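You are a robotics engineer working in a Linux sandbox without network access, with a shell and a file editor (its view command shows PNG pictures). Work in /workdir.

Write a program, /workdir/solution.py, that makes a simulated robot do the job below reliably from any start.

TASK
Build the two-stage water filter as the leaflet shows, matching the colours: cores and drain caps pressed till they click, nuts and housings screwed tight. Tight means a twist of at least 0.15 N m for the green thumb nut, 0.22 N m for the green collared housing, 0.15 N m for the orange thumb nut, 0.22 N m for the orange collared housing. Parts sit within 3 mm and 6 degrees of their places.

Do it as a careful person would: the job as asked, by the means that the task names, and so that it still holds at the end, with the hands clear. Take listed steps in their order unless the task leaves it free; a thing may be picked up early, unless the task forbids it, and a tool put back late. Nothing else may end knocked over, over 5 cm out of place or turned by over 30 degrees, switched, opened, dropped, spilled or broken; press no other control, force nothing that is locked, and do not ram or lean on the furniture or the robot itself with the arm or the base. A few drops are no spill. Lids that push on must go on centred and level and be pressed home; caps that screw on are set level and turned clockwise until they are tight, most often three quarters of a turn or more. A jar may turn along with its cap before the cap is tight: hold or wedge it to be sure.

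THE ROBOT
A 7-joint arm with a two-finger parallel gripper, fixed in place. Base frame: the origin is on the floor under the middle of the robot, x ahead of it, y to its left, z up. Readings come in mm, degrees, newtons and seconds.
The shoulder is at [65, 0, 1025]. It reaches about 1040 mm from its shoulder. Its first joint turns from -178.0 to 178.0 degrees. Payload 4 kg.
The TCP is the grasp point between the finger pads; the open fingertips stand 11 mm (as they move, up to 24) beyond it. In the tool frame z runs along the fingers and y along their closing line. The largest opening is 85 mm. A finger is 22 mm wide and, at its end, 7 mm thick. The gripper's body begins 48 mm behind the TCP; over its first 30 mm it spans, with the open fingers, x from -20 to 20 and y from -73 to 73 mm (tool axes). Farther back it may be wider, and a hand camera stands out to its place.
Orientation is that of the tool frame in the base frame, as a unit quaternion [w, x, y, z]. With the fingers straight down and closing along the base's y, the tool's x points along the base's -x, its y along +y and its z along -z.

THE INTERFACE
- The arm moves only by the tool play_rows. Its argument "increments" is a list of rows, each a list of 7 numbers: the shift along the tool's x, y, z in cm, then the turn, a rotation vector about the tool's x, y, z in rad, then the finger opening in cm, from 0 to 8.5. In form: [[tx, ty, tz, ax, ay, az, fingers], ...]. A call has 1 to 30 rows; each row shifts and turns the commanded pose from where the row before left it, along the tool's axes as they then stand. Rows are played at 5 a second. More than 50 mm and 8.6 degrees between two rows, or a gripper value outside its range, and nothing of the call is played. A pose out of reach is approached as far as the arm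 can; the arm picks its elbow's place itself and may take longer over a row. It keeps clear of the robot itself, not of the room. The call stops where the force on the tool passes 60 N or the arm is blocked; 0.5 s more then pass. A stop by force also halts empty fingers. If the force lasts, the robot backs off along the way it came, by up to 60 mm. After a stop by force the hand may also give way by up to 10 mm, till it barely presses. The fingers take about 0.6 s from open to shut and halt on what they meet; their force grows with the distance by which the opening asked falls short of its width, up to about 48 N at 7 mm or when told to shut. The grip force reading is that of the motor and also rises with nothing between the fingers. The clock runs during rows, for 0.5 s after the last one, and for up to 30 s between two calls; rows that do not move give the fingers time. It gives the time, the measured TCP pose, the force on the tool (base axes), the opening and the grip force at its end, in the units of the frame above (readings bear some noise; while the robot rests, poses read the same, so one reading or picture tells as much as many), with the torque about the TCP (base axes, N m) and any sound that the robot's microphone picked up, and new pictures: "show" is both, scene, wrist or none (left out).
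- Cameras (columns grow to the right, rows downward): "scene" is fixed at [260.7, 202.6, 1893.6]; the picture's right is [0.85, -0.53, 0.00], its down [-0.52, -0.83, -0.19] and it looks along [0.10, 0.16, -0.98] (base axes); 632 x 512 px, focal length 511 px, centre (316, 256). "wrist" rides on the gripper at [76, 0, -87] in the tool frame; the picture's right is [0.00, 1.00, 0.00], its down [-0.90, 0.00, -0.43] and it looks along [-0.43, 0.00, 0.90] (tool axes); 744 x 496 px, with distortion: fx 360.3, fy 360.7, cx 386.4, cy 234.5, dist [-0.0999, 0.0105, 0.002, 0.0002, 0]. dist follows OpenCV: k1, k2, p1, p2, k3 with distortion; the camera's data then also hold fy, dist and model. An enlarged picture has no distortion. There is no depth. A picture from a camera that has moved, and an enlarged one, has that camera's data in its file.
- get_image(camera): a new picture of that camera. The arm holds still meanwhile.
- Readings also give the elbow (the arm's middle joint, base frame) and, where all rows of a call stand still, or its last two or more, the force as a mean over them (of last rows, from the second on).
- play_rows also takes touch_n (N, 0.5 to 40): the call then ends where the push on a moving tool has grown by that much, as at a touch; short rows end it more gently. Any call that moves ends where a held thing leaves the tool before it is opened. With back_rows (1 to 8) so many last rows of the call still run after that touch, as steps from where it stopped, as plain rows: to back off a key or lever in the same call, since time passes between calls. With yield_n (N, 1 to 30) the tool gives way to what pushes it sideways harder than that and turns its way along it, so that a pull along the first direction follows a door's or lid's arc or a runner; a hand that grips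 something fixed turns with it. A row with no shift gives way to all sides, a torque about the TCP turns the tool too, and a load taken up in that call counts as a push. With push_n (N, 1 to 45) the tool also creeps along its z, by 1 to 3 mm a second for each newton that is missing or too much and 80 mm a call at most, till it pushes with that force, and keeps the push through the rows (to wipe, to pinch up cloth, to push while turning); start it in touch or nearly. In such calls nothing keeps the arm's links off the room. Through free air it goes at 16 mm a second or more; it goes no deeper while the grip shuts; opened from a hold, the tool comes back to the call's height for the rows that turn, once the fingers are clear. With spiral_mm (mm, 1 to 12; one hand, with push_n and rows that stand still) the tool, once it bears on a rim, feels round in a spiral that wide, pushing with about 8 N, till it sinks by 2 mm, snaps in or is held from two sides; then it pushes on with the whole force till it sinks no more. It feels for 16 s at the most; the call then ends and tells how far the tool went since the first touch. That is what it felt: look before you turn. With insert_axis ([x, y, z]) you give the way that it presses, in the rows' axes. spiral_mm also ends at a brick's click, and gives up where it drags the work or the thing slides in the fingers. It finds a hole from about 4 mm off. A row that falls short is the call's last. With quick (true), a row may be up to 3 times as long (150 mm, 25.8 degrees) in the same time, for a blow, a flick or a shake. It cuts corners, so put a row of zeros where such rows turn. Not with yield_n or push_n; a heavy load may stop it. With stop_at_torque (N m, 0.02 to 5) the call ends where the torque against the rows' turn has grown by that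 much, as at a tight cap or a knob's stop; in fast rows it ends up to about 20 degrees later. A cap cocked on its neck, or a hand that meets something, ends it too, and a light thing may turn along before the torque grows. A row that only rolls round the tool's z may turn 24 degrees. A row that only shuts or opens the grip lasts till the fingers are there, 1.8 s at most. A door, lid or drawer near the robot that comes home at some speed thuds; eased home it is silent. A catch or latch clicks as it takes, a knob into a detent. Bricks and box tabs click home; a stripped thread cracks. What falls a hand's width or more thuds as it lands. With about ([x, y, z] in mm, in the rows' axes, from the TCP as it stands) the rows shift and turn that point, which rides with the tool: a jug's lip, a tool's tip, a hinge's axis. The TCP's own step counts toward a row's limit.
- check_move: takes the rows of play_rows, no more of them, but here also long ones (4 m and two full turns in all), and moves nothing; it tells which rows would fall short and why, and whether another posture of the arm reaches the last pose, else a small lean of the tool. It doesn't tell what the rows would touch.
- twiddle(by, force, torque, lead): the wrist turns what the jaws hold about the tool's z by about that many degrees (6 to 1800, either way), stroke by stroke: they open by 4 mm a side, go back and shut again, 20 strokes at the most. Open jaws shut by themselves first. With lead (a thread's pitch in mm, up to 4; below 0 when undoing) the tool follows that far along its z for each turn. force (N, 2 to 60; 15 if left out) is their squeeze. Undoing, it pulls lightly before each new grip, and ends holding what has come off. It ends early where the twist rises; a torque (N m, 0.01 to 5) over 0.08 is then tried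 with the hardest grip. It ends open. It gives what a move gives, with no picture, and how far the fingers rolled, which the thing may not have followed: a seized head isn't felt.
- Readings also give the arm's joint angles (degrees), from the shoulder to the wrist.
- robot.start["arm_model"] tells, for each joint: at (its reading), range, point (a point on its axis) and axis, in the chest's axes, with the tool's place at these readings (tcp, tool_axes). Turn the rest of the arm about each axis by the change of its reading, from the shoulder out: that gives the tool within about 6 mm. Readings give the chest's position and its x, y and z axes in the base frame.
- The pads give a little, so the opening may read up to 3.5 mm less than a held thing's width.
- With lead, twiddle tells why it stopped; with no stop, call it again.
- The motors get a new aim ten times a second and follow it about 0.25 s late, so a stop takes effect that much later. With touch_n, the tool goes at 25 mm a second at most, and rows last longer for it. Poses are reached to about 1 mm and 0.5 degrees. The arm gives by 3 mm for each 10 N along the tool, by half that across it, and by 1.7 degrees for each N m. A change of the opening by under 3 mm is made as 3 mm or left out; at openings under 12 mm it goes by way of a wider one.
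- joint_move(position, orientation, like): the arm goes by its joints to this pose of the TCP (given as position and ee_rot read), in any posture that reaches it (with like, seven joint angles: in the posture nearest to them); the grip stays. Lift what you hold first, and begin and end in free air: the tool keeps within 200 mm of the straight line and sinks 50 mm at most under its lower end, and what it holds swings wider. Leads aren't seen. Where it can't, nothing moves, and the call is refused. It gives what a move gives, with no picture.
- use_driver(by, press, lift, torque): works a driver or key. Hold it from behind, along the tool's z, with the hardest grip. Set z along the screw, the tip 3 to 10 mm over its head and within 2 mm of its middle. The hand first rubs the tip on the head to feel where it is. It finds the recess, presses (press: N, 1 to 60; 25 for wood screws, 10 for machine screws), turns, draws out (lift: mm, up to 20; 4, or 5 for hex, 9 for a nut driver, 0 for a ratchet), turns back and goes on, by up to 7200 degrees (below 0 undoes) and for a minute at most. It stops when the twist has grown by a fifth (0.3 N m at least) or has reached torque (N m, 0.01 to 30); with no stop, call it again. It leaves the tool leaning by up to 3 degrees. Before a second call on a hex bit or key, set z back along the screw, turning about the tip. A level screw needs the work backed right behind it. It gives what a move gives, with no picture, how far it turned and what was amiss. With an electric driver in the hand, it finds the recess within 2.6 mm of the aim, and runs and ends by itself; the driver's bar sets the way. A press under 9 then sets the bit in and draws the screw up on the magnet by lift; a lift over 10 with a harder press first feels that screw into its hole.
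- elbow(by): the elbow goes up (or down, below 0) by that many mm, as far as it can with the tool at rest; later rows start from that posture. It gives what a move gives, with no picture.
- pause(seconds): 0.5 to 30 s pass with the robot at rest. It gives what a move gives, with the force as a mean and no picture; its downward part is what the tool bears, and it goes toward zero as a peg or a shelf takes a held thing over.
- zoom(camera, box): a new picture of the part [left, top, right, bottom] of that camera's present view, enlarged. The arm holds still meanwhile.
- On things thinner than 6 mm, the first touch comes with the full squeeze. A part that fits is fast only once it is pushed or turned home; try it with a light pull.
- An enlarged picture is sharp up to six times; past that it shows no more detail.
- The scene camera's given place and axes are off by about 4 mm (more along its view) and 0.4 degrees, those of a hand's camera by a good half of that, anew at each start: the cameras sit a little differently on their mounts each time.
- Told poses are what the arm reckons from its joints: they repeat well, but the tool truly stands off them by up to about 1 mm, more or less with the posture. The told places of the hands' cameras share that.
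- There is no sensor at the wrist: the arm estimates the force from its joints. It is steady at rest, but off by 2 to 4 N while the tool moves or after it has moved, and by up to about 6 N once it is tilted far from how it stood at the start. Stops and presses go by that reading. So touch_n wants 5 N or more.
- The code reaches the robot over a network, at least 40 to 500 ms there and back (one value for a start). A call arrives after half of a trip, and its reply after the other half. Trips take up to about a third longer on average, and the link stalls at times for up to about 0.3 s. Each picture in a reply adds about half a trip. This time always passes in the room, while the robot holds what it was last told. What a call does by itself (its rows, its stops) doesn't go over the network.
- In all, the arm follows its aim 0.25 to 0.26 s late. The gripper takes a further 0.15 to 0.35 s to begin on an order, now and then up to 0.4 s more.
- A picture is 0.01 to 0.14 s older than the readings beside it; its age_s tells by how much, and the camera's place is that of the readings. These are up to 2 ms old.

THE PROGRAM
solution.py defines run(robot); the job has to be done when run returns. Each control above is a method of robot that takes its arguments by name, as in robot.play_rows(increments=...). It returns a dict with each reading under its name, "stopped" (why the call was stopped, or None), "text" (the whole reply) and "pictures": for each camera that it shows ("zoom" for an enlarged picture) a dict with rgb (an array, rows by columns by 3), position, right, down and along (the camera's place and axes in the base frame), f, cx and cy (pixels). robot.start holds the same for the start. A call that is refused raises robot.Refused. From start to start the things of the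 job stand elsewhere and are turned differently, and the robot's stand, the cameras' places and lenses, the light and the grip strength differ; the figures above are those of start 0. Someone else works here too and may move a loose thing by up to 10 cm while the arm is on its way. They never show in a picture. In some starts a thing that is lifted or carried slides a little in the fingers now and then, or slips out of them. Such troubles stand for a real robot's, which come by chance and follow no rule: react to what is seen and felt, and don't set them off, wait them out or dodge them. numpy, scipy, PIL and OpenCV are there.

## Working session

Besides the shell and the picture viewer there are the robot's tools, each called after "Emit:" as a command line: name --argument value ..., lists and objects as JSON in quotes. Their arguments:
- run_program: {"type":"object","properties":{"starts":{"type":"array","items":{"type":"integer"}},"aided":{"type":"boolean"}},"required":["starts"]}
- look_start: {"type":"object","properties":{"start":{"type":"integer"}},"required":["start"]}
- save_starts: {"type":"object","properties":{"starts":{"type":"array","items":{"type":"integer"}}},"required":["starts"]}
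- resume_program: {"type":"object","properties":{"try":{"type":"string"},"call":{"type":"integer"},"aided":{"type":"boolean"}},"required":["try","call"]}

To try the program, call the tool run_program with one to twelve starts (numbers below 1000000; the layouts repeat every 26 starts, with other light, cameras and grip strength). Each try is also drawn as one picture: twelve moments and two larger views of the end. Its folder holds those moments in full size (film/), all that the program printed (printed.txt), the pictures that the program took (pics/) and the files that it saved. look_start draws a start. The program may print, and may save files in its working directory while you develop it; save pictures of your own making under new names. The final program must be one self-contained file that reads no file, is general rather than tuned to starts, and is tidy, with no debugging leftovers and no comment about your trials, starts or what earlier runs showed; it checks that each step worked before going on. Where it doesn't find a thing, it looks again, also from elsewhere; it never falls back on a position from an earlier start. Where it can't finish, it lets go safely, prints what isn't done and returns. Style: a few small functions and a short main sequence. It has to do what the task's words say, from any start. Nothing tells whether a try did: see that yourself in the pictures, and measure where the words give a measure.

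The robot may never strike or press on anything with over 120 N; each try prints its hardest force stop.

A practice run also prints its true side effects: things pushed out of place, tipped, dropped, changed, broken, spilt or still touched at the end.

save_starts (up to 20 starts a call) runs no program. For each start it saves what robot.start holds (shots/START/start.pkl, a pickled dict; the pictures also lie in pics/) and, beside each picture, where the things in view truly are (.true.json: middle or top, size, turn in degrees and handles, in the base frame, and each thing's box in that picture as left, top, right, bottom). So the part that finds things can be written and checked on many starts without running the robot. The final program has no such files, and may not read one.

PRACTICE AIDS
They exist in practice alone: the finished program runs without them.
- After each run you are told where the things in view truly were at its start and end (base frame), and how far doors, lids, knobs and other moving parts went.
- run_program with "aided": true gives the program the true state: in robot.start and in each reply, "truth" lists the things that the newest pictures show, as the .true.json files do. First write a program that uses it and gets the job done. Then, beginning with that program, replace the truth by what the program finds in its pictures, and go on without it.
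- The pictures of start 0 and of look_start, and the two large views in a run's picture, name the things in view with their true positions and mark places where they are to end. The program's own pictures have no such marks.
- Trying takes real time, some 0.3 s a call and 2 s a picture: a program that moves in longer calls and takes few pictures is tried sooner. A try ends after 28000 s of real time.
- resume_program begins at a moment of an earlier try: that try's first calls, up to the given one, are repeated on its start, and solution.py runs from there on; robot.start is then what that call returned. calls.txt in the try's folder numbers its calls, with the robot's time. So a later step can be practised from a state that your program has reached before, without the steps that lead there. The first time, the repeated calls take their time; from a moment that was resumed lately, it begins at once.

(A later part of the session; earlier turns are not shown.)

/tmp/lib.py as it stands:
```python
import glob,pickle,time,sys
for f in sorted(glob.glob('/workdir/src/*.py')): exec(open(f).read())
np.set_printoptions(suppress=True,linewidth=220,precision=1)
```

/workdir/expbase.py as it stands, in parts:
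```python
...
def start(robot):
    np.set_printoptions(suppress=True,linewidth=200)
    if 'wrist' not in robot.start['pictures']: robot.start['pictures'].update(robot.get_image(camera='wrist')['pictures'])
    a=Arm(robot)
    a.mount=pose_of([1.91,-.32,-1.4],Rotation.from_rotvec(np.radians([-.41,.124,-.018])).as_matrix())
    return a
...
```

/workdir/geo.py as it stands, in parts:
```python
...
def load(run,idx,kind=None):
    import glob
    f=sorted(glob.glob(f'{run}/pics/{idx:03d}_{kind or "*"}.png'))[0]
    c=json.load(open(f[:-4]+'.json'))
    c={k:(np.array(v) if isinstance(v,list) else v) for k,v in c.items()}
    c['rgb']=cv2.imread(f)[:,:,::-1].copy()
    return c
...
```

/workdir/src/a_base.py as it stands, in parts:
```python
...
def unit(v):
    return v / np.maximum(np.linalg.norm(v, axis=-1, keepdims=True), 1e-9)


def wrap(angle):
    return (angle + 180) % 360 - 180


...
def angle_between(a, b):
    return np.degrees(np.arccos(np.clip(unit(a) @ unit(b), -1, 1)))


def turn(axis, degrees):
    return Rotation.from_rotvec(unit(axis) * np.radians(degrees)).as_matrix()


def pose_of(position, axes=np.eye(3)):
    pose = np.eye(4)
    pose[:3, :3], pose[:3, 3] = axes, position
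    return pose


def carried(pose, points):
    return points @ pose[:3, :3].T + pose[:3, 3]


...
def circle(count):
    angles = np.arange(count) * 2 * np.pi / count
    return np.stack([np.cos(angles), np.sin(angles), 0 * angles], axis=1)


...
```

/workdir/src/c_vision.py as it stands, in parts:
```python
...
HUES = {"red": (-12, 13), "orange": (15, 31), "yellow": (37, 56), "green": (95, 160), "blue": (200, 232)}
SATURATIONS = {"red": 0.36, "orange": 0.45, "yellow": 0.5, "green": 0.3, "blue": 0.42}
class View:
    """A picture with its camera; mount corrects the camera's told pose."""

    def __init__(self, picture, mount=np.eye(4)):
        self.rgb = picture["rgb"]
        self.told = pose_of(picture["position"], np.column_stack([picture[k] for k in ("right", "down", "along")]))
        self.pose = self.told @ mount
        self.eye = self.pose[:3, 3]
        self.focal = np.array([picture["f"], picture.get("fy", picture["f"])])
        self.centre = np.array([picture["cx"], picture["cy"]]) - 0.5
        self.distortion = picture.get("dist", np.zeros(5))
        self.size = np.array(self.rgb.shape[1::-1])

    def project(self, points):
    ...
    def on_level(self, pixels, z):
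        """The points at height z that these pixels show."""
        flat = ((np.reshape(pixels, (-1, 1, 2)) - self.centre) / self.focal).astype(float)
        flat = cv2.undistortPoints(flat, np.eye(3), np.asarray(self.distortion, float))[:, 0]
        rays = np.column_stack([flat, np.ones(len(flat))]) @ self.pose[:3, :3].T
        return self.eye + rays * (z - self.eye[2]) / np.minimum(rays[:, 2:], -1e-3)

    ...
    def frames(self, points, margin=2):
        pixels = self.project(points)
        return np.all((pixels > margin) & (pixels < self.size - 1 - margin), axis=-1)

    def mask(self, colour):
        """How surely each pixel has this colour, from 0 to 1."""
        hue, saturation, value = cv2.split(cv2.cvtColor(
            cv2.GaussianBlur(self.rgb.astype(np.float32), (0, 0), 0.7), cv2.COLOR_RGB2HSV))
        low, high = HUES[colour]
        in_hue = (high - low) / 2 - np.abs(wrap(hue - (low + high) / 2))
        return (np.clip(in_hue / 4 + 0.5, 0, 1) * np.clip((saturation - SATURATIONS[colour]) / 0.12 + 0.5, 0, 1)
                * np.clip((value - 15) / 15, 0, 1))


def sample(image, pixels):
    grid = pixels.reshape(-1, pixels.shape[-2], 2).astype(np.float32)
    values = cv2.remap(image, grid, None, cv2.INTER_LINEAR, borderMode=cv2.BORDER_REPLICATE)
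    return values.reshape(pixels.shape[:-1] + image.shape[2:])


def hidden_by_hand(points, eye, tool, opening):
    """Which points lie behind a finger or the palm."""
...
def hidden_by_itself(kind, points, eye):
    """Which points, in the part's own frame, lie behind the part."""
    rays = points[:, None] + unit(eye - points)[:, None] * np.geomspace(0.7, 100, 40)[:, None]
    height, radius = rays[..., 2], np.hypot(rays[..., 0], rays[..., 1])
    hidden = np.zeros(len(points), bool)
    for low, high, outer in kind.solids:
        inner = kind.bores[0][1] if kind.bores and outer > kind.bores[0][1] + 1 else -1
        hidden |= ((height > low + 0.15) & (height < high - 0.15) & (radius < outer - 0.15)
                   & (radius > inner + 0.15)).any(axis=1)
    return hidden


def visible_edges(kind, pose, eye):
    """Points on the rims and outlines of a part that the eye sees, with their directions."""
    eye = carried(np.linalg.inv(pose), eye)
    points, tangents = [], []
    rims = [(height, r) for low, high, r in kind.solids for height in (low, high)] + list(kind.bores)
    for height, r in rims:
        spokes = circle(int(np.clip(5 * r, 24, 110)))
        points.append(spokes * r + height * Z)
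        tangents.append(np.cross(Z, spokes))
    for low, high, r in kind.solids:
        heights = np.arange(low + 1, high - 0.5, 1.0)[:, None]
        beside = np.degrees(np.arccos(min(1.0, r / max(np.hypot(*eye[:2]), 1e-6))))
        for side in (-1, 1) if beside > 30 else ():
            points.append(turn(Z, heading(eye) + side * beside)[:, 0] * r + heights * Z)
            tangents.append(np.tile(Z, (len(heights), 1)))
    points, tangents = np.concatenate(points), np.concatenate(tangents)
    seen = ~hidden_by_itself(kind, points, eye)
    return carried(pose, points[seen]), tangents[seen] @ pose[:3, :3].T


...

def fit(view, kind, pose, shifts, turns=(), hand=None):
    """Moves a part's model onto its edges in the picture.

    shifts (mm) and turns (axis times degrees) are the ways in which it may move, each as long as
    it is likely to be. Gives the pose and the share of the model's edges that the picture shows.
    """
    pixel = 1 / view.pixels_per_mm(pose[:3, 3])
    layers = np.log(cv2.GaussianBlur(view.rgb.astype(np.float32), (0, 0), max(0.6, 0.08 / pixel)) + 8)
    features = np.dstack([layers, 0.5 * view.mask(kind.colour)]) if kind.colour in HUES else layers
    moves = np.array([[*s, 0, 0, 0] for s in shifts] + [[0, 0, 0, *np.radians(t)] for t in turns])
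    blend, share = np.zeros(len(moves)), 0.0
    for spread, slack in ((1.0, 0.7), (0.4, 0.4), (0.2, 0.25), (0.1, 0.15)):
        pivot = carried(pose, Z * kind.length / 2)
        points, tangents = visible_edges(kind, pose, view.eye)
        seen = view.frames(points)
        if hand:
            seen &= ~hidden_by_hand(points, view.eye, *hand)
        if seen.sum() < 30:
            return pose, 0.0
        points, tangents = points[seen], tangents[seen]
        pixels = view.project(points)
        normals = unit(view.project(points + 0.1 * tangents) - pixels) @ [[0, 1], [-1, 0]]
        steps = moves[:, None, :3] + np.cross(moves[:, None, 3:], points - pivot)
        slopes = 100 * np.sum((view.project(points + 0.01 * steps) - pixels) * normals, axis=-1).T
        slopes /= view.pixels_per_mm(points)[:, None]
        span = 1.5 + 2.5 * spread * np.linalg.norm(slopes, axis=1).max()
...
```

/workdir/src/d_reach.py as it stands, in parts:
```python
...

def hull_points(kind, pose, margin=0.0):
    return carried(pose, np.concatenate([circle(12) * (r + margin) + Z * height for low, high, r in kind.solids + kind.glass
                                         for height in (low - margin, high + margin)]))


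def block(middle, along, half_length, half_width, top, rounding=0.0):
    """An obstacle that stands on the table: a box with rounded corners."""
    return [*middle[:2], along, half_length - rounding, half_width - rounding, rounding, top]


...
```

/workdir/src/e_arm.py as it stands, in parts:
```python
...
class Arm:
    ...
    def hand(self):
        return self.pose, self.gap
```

View /tmp/m.png

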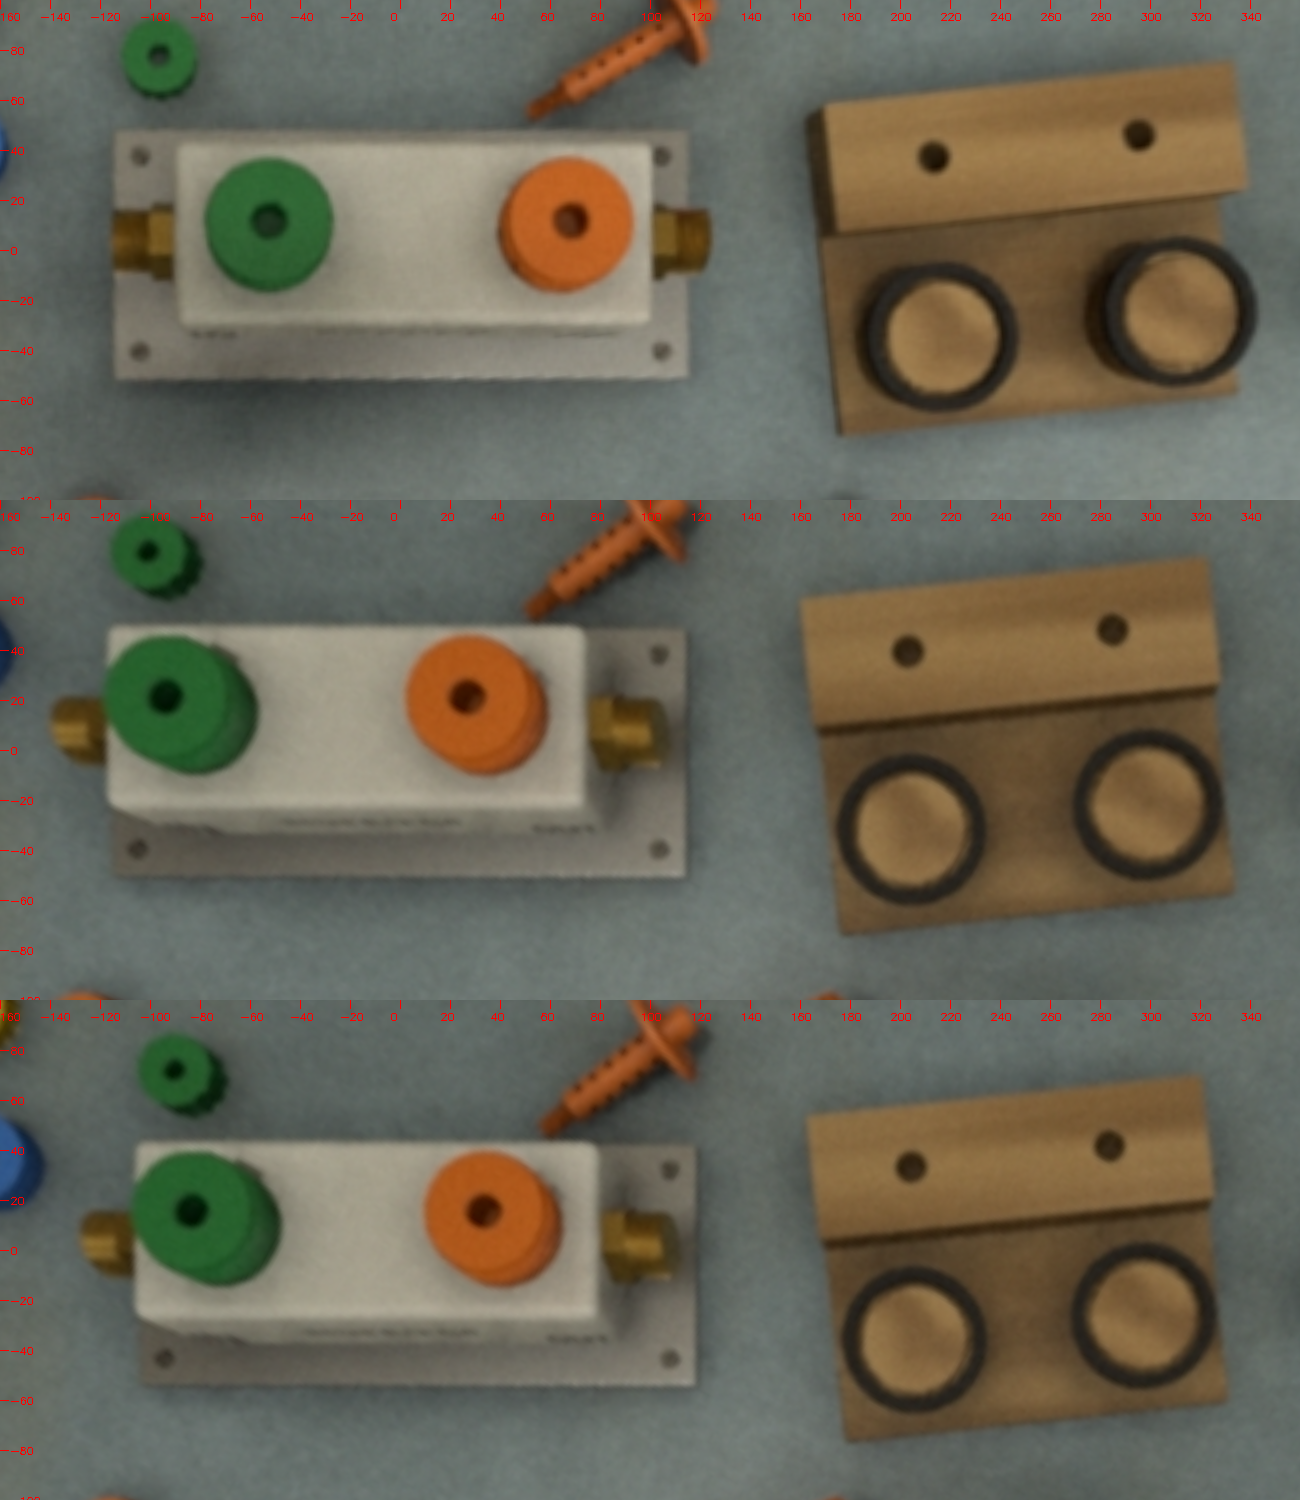

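```bash
cd /workdir && cat > /tmp/t.py <<'EOF'
exec(open('/tmp/lib.py').read())
ims=[]
for s in range(6):
    for o in pickle.load(open(f'runs/016_start{s}/survey.pkl','rb')):
        v=View(o['pic'])
        for t in o['truth']:
            if 'housing' in t['name'] and 'seal' not in t['name']:
                c=np.array(t['centre'])
                if v.frames(c,50):
                    u,w=v.project(c).astype(int); ims.append(cv2.resize(v.rgb[w-50:w+50,u-50:u+50,::-1],None,fx=3,fy=3,interpolation=cv2.INTER_CUBIC))
ims=ims[:10]; ims+=[ims[0]*0]*(10-len(ims))
cv2.imwrite('/tmp/m.png',np.vstack([np.hstack(ims[:5]),np.hstack(ims[5:])]))
EOF
python3 /tmp/t.py
```

```text
(no output)
```

View /tmp/m.png

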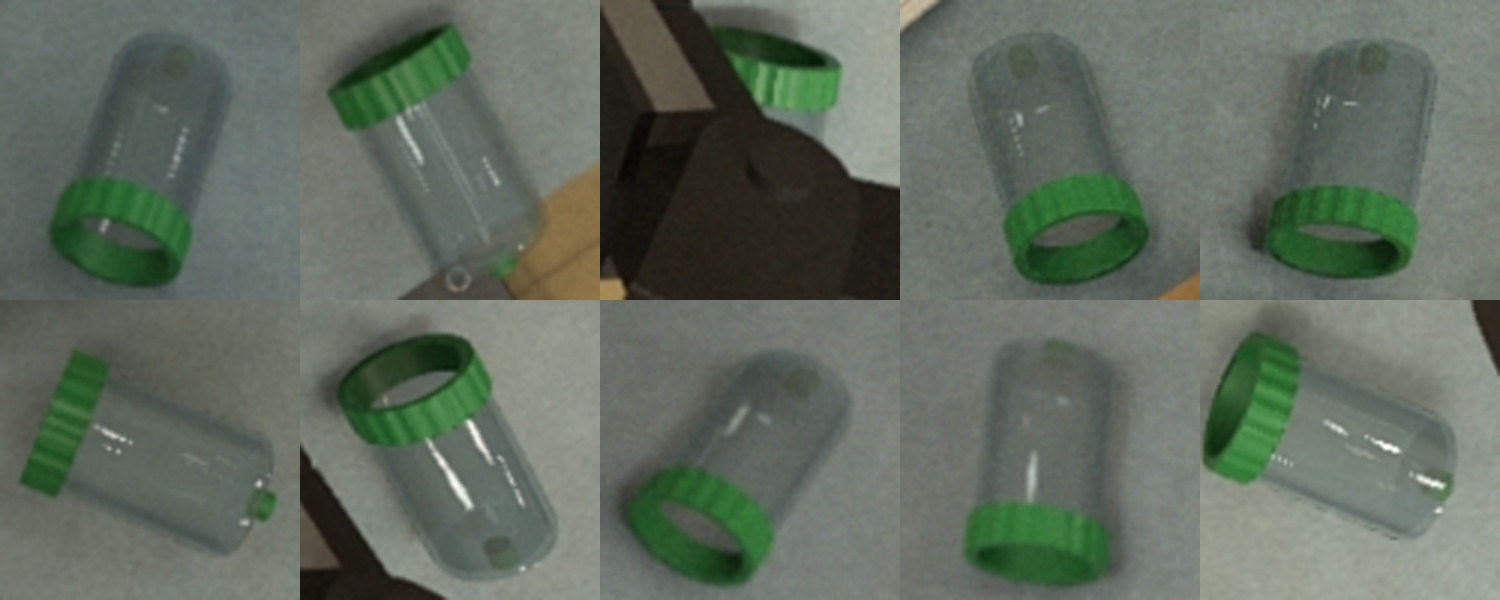

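```bash
cd /workdir && cat > src/b_parts.py <<'EOF'
# ---------------------------------------------------------------- the parts

@dataclass(frozen=True)
class Kind:
    """A sort of part. Solids and glass are cylinders (from, to, radius) along its axis.

    bore is the radius of the hole through its first solid, and rests are the ways in which it
    can lie on a table: (tilt of its axis, height of its origin).
    """
    form: str
    colour: str
    solids: tuple
    rests: tuple
    bore: float = 0.0
    glass: tuple = ()

    @property
    def name(self):
        return f"{self.colour} {self.form}"

    @property
    def length(self):
        return max(solid[1] for solid in self.solids)

    @property
    def radius(self):
        return max(solid[2] for solid in self.solids)


def puck(form, colour, height, radius, bore):
    return Kind(form, colour, ((0, height, radius),), ((0, 0), (90, radius - 0.5)), bore)


STAGES = ("green", "orange")
DISC = {colour: puck("disc", colour, height, 18.2, 7.0)
        for colour, height in (("white", 10), ("black", 10), ("blue", 11), ("yellow", 8))}
NUT = {colour: puck("nut", colour, 11, 14.6, 4.7) for colour in STAGES}
CAP = puck("cap", "red", 14, 10.6, 0)
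SEAL = Kind("seal", "black", ((0, 4, 29.1),), ((0, 0),), 23.6)
BOSS = {colour: Kind("boss", colour, ((0, 16, 22.5),), ((0, 44),), 6.4) for colour in STAGES}
CORE = {colour: Kind("core", colour, ((0.5, 12, 5.5), (12, 15, 18.2), (15, 62, 5.7), (63, 77.5, 3.9)), ((103, 21),))
        for colour in STAGES}
HOUSING = {colour: Kind("housing", colour, ((0, 18, 28.5), (90, 98, 5.5)), ((92, 29), (0, 0)), 23.5, ((18, 90, 26),))
           for colour in STAGES}
STACKS = {"green": ("white", "black", "white", "black", "white"),
          "orange": ("yellow", "blue", "blue", "blue", "yellow")}
LOOSE = (*HOUSING.values(), *CORE.values(), *DISC.values(), *NUT.values(), CAP, SEAL)


@dataclass(eq=False)
class Part:
    kind: Kind
    pose: np.ndarray
    score: float = 1.0

    @property
    def middle(self):
        return carried(self.pose, Z * self.kind.length / 2)

    @property
    def tilt(self):
        return angle_between(self.pose[:3, 2], Z)


def resting(place, level, rest, towards=0.0):
    """The pose of a part that lies with its origin over a place."""
    return pose_of([*place[:2], level + rest[1]], turn(Z, towards) @ turn(Y, rest[0]))


def hull_points(kind, pose, margin=0.0):
    return carried(pose, np.concatenate([circle(12) * (r + margin) + Z * height
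                                         for low, high, r in kind.solids + kind.glass
                                         for height in (low - margin, high + margin)]))
EOF
python3 - <<'EOF'
s=open('/workdir/src/d_reach.py').read()
a=s.index('def hull_points'); b=s.index('def block(')
open('/workdir/src/d_reach.py','w').write(s[:a]+s[b:])
s=open('/workdir/src/c_vision.py').read()
s=s.replace("""    for low, high, outer in kind.solids:
        inner = kind.bores[0][1] if kind.bores and outer > kind.bores[0][1] + 1 else -1
""","""    for low, high, outer in kind.solids + kind.glass:
        inner = kind.bore if kind.bore and low == 0 else -1
""")
s=s.replace("""    rims = [(height, r) for low, high, r in kind.solids for height in (low, high)] + list(kind.bores)
""","""    rims = [(height, r) for low, high, r in kind.solids for height in (low, high)]
    rims += [(height, kind.bore) for height in kind.solids[0][:2] if kind.bore]
""")
s=s.replace('''    def __init__(self, picture, mount=np.eye(4)):
        self.rgb = picture["rgb"]
''','''    def __init__(self, picture, mount=np.eye(4), hand=None):
        self.rgb, self.hand = picture["rgb"], hand
''')
a=s.index('    def mask(self'); b=s.index('def sample(')
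s=s[:a]+'''    def shows(self, points):
        """Which points lie in the picture and not behind the hand."""
        return self.frames(points) & ~hidden_by_hand(points, self.eye, *self.hand) if self.hand else self.frames(points)


def ramp(values, middle, width):
    return np.clip((values - middle) / width + 0.5, 0, 1)


def hsv_layers(rgb):
    return cv2.split(cv2.cvtColor(cv2.GaussianBlur(rgb.astype(np.float32), (0, 0), 0.7), cv2.COLOR_RGB2HSV))


def hue_mask(layers, colour):
    """How surely each pixel has this colour, from 0 to 1."""
    hue, saturation, value = layers
    low, high = HUES[colour]
    in_hue = (high - low) / 2 - np.abs(wrap(hue - (low + high) / 2))
    return ramp(in_hue, 0, 4) * ramp(saturation, SATURATIONS[colour], 0.12) * ramp(value, 22, 15)


'''+s[b:]
s=s.replace("def fit(view, kind, pose, shifts, turns=(), hand=None):","def fit(view, kind, pose, shifts, turns=()):")
s=s.replace("""np.dstack([layers, 0.5 * view.mask(kind.colour)]) if kind.colour in HUES else layers""","""np.dstack([layers, 0.5 * hue_mask(hsv_layers(view.rgb), kind.colour)]) if kind.colour in HUES else layers""")
s=s.replace("""        seen = view.frames(points)
        if hand:
            seen &= ~hidden_by_hand(points, view.eye, *hand)
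""","""        seen = view.shows(points)
""")
open('/workdir/src/c_vision.py','w').write(s)
EOF
cat > src/c_wfind.py <<'EOF'
# ---------------------------------------------------------------- finding parts

class Chart:
    """A view redrawn as a map of the table round a point, with a mask for each colour."""
    CELLS = 800

    def __init__(self, view, focus):
        self.view, self.level = view, focus[2]
        self.cell = 2.4 * np.linalg.norm(focus - view.eye) / self.CELLS
        self.corner = focus[:2] - self.cell * self.CELLS / 2
        grid = self.points(np.dstack(np.meshgrid(np.arange(self.CELLS), np.arange(self.CELLS))))
        self.framed = view.frames(grid)
        self.layers = _, saturation, value = hsv_layers(sample(view.rgb, view.project(grid)))
        self.masks = {colour: hue_mask(self.layers, colour) * self.framed for colour in HUES}
        brightness, square = np.log(value + 4), self.square(44)
        lighter, darker = (cv2.morphologyEx(brightness, way, square) for way in (cv2.MORPH_TOPHAT, cv2.MORPH_BLACKHAT))
        self.masks["white"] = ramp(lighter, 0.22, 0.12) * ramp(-saturation, -0.34, 0.08) * self.framed
        self.masks["black"] = ramp(darker, 0.42, 0.2) * ramp(-saturation, -0.45, 0.1) * self.framed

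    def square(self, side):
        return np.ones((int(side / self.cell) | 1,) * 2, np.uint8)

    def points(self, cells):
        flat = self.corner + np.asarray(cells) * self.cell
        return np.concatenate([flat, np.full_like(flat[..., :1], self.level)], axis=-1)

    def cells(self, points):
        """Where points show on the map."""
        eye = self.view.eye
        flat = eye[:2] + (points[..., :2] - eye[:2]) * (eye[2] - self.level) / np.maximum(eye[2] - points[..., 2:], 1)
        return (flat - self.corner) / self.cell

    def behind(self, cell, z):
        """The point at height z that shows in a cell."""
        eye = self.view.eye
        return eye + (self.points(cell) - eye) * (eye[2] - z) / (eye[2] - self.level)

    def silhouette(self, kind, pose):
        """The coloured area of a part as a small image, and the cell of that image's corner."""
        spokes = circle(20)
        cells = self.cells(hull_points(kind, pose, 5))
        corner = np.floor(cells.min(axis=0)).astype(int)
        image = np.zeros(np.ceil(cells.max(axis=0) - corner).astype(int)[::-1] + 1, np.uint8)

        def area(radius, *heights):
            outline = self.cells(carried(pose, np.concatenate([spokes * radius + Z * h for h in heights]))) - corner
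            return cv2.fillConvexPoly(0 * image, cv2.convexHull((outline * 16).astype(np.int32)), 1, shift=4) > 0

        eye = carried(np.linalg.inv(pose), self.view.eye)[2]
        for body in sorted(kind.solids + kind.glass, key=lambda body: -max(body[0] - eye, eye - body[1])):
            low, high, radius = body
            image[area(radius - self.cell / 2, low, high)] = body not in kind.glass
            if kind.bore and low == 0:
                image[area(kind.bore, low) & area(kind.bore, high)] = 0
        return image, corner


def window(image, corner, shape):
    return cv2.warpAffine(image, np.array([[1.0, 0, -corner[0]], [0, 1, -corner[1]]]), tuple(map(int, shape[::-1])))


def best_match(chart, mask, box, kind, pose):
    """Slides a part's silhouette over a box of the mask: how well it fits where it fits best, and the pose there."""
    image, corner = chart.silhouette(kind, pose)
    halo = cv2.dilate(image, chart.square(9)) - image
    weights = (image / image.sum() - halo / halo.sum()).astype(np.float32)
    first = box[:2] - np.rint(ndimage.center_of_mass(image)[::-1]).astype(int)
    scores = cv2.matchTemplate(window(mask, first, box[:1:-1] + image.shape), weights, cv2.TM_CCORR)
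    _, score, _, place = cv2.minMaxLoc(scores)
    origin = chart.behind(chart.cells(pose[:3, 3]) + first + place - corner, pose[2, 3])
    return score, image.sum(), pose_of(origin, pose[:3, :3])


def candidates(chart, kinds, level, allowed):
    """Parts of these kinds, all of one colour, that explain the patches of that colour."""
    mask, found = chart.masks[kinds[0].colour].copy(), []
    _, labels, boxes, _ = cv2.connectedComponentsWithStats(cv2.dilate((mask > 0.5).astype(np.uint8), chart.square(5)))
    for label, box in enumerate(boxes[1:, :4], 1):
        patch, centre = mask * (labels == label), box[:2] + box[2:] / 2
        if box[2:].max() * chart.cell > 260 or not any(allowed(chart.points(cell)) for cell in (
                centre, box[:2], box[:2] + box[2:], box[:2] + box[2:] * [1, 0], box[:2] + box[2:] * [0, 1])):
            continue
        while patch.sum() * chart.cell ** 2 > 180:
            matches = [(*best_match(chart, patch, box, kind, pose), kind) for kind in kinds for rest in kind.rests
                       for towards in (range(0, 360 if len(kind.solids) > 1 else 180, 10) if rest[0] else [0])
                       for pose in [resting(chart.behind(centre, level + rest[1]), level, rest, towards)]]
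            total = patch.sum()
            score, _, pose, kind = max(matches, key=lambda m: m[0] * min(1, m[1] / total) ** 0.2)
            if score < 0.42:
                break
            found.append(Part(kind, pose, score))
            image, corner = chart.silhouette(kind, pose)
            patch *= 1 - window(cv2.dilate(image, chart.square(7)), -corner, patch.shape)
    return [part for part in found if allowed(part.middle)]


def refit(view, part, spread=2.0):
    """Lays a part that rests on a level top onto its edges; the score is the share of them that show."""
    turns = [2 * spread * Z] if part.tilt > 45 else []
    return Part(part.kind, *fit(view, part.kind, part.pose, [spread * X, spread * Y], turns))


def find_parts(chart, kinds, level, allowed=lambda point: True):
    """The parts of these kinds that lie in full view on a level top."""
    found = []
    for colour in dict.fromkeys(kind.colour for kind in kinds):
        for part in candidates(chart, [kind for kind in kinds if kind.colour == colour], level, allowed):
            if chart.view.shows(hull_points(part.kind, part.pose)).mean() > 0.9:
                found.append((part,refit(chart.view, part)))
    return found
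EOF
cat > /tmp/t.py <<'EOF'
exec(open('/tmp/lib.py').read())
NAME={'housing seal':'black seal','white felt pad':'white disc','black carbon disc':'black disc','yellow strainer disc':'yellow disc','blue softener ring':'blue disc','green core tube':'green core','orange core tube':'orange core','green thumb nut':'green nut','orange thumb nut':'orange nut','green collared housing':'green housing','orange collared housing':'orange housing','red drain cap':'red cap'}
rows=[]
for s in map(int,sys.argv[1:]):
    row=[]
    for o in pickle.load(open(f'runs/016_start{s}/survey.pkl','rb')):
        v=View(o['pic'],hand=(o['pose'],o['gap'])); t0=time.time()
        ch=Chart(v,v.on_level(v.centre,745)[0]); t1=time.time()
        F=find_parts(ch,[k for k in LOOSE if k is not SEAL],740)+find_parts(ch,[SEAL],758)+find_parts(ch,list(BOSS.values()),740)
        print('t %.2f %.2f'%(t1-t0,time.time()-t1))
        im=v.rgb[:,:,::-1].copy()
        for c,p in F:
            P,_=visible_edges(p.kind,p.pose,v.eye)
            for x,y in v.project(P)[::2]: im[int(np.clip(y,0,495)),int(np.clip(x,0,743))]=(255,0,255)
            x,y=v.project(p.middle).astype(int); cv2.putText(im,f'{p.kind.colour[0]}{p.kind.form[:2]}{int(p.tilt) or ""} {int(c.score*100)}/{int(p.score*100)}',(x-30,y+26),0,.4,(0,255,255),1)
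        row.append(im)
    rows.append(np.hstack(row))
cv2.imwrite('/tmp/m.png',np.vstack(rows))
EOF
python3 /tmp/t.py 1 4
```

```text
t 0.16 3.56
t 0.12 4.53
t 0.11 2.82
t 0.11 3.94
t 0.11 4.98
t 0.12 4.01
```

View /tmp/m.png

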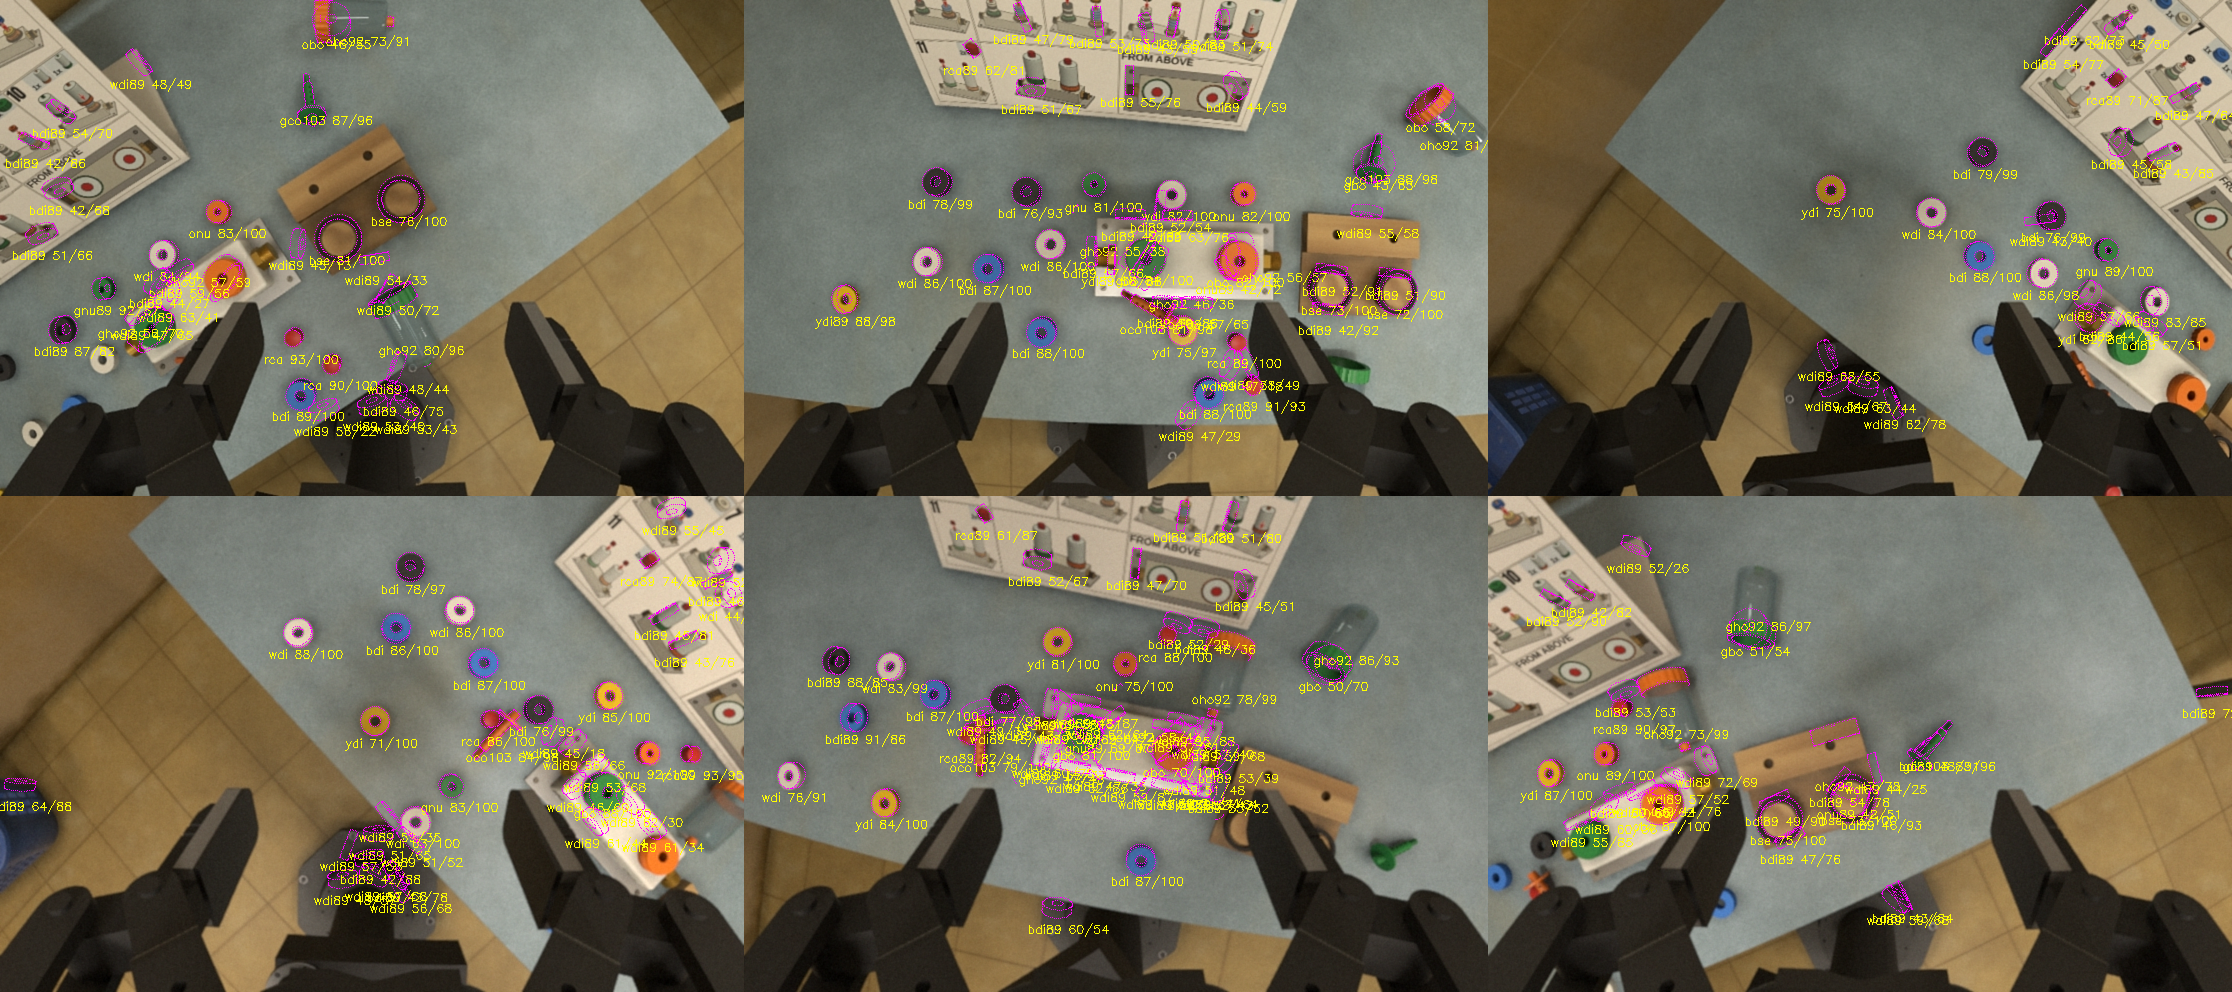

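```bash
cd /workdir && python3 - <<'EOF'
s=open('/workdir/src/c_wfind.py').read()
s=s[:s.index('def candidates(')]+'''def refit(view, part, spread=2.0):
    """Lays a part that rests on a level top onto its edges; the score is the share of them that show."""
    turns = [2 * spread * Z] if part.tilt > 45 else []
    return Part(part.kind, *fit(view, part.kind, part.pose, [spread * X, spread * Y], turns))


def explain_patch(chart, patch, box, guesses, level):
    """Yields the parts whose silhouettes, one after the other, fit a patch of colour best."""
    centre = box[:2] + box[2:] / 2
    while patch.sum() * chart.cell ** 2 > 180:
        matches = [(*best_match(chart, patch, box, kind, pose), kind) for kind, rest in guesses
                   for towards in (range(0, 360 if len(kind.solids) > 1 else 180, 10) if rest[0] else [0])
                   for pose in [resting(chart.behind(centre, level + rest[1]), level, rest, towards)]]
        total = patch.sum()
        score, _, pose, kind = max(matches, key=lambda match: match[0] * min(1, match[1] / total) ** 0.2)
        if score < 0.52:
            return
        patch = patch * (1 - chart.cover(kind, pose, 7))
        yield Part(kind, pose, score)


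def find_parts(chart, guesses, level, allowed=lambda points: np.ones(len(points), bool)):
    """The parts that lie in full view on a level top, out of guesses (kind, rest). They are wiped off the chart."""
    found = []
    for colour in dict.fromkeys(kind.colour for kind, _ in guesses):
        mask, alike = chart.masks[colour], [guess for guess in guesses if guess[0].colour == colour]
        _, labels, boxes, _ = cv2.connectedComponentsWithStats(cv2.dilate((mask > 0.5).astype(np.uint8), chart.square(5)))
        for label, (*box, area) in enumerate(boxes):
            if not label or area * chart.cell ** 2 < 250 or max(box[2:]) * chart.cell > 400:
                continue
            patch = mask * (labels == label)
            if allowed(chart.points(np.argwhere(patch > 0.5)[::12, ::-1])).sum() * 12 * chart.cell ** 2 < 150:
                continue
            for guess in explain_patch(chart, patch, np.array(box), alike, level):
                if allowed(guess.middle[None])[0] and chart.view.shows(hull_points(guess.kind, guess.pose)).mean() > 0.9:
                    part = refit(chart.view, guess)
                    if part.score > 0.75 and part.score + guess.score > 1.54:
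                        part.guess=guess.score
                        found.append(part)
                        mask *= 1 - chart.cover(part.kind, part.pose, 7)
    return found
'''
s=s.replace('''        return image, corner


def window''','''        return image, corner

    def cover(self, kind, pose, widened=0):
        """Which cells a part colours."""
        image, corner = self.silhouette(kind, pose)
        return window(cv2.dilate(image, self.square(widened)), -corner, self.framed.shape)


def window''')
s=s.replace("self.layers = _, saturation, value = hsv_layers(sample(view.rgb, view.project(grid)))","self.rgb = sample(view.rgb, view.project(grid))\n        self.layers = _, saturation, value = hsv_layers(self.rgb)")
open('/workdir/src/c_wfind.py','w').write(s)
EOF
cat > /tmp/t.py <<'EOF'
exec(open('/tmp/lib.py').read())
st=pickle.load(open('shots/0/start.pkl','rb')); v=View(st['pictures']['scene'])
b=v.on_level(np.array([[248,134],[426,154]]),740); u=unit(b[1]-b[0]); w=np.cross(Z,u); print(b,np.linalg.norm(b[1]-b[0]))
for z in (980,1000,1020,1040):
    t=v.on_level(np.array([[243,5],[454,30]]),z); print(z,(t-b)@u,(t-b)@w,np.linalg.norm(t[1]-t[0]))
ims=[]
for s in (0,1,4,5):
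    o=pickle.load(open(f'runs/016_start{s}/survey.pkl','rb'))[1]
    v=View(o['pic'],hand=(o['pose'],o['gap'])); ch=Chart(v,v.on_level(v.centre,745)[0])
    L=np.log(cv2.GaussianBlur(ch.rgb.astype(np.float32),(0,0),1)+4); warm=L[...,0]-L[...,2]
    h,sat,val=ch.layers
    tab=ch.framed&(sat<.25)&(val>60); print(np.percentile(warm[tab],[10,30,50,70,90,95]).round(2).tolist())
    ims.append(np.vstack([ch.rgb[::2,::2,::-1],np.dstack([np.clip((warm[::2,::2]+.2)*400,0,255)]*3).astype(np.uint8),(np.dstack([ch.masks['white'],ch.masks['orange'],ch.masks['black']])[::2,::2]*255).astype(np.uint8)]))
cv2.imwrite('/tmp/m.png',np.hstack(ims))
EOF
python3 /tmp/t.py
```

```text
[[400.  732.8 740. ]
 [735.2 463.1 740. ]] 430.1700839147558
980 [-3.4 -7.9] [169.4 163.8] 425.6804002854171
1000 [  1.6 -12.2] [154.7 149.3] 416.3616524683108
1020 [  6.6 -16.6] [140.1 134.7] 407.0429046512043
1040 [ 11.6 -20.9] [125.4 120.2] 397.72415683409787
[-0.06, -0.05, -0.04, -0.02, 0.13, 0.17]
[0.0, 0.01, 0.02, 0.04, 0.22, 0.23]
[0.0, 0.01, 0.02, 0.05, 0.22, 0.23]
[0.02, 0.03, 0.04, 0.08, 0.22, 0.24]
```

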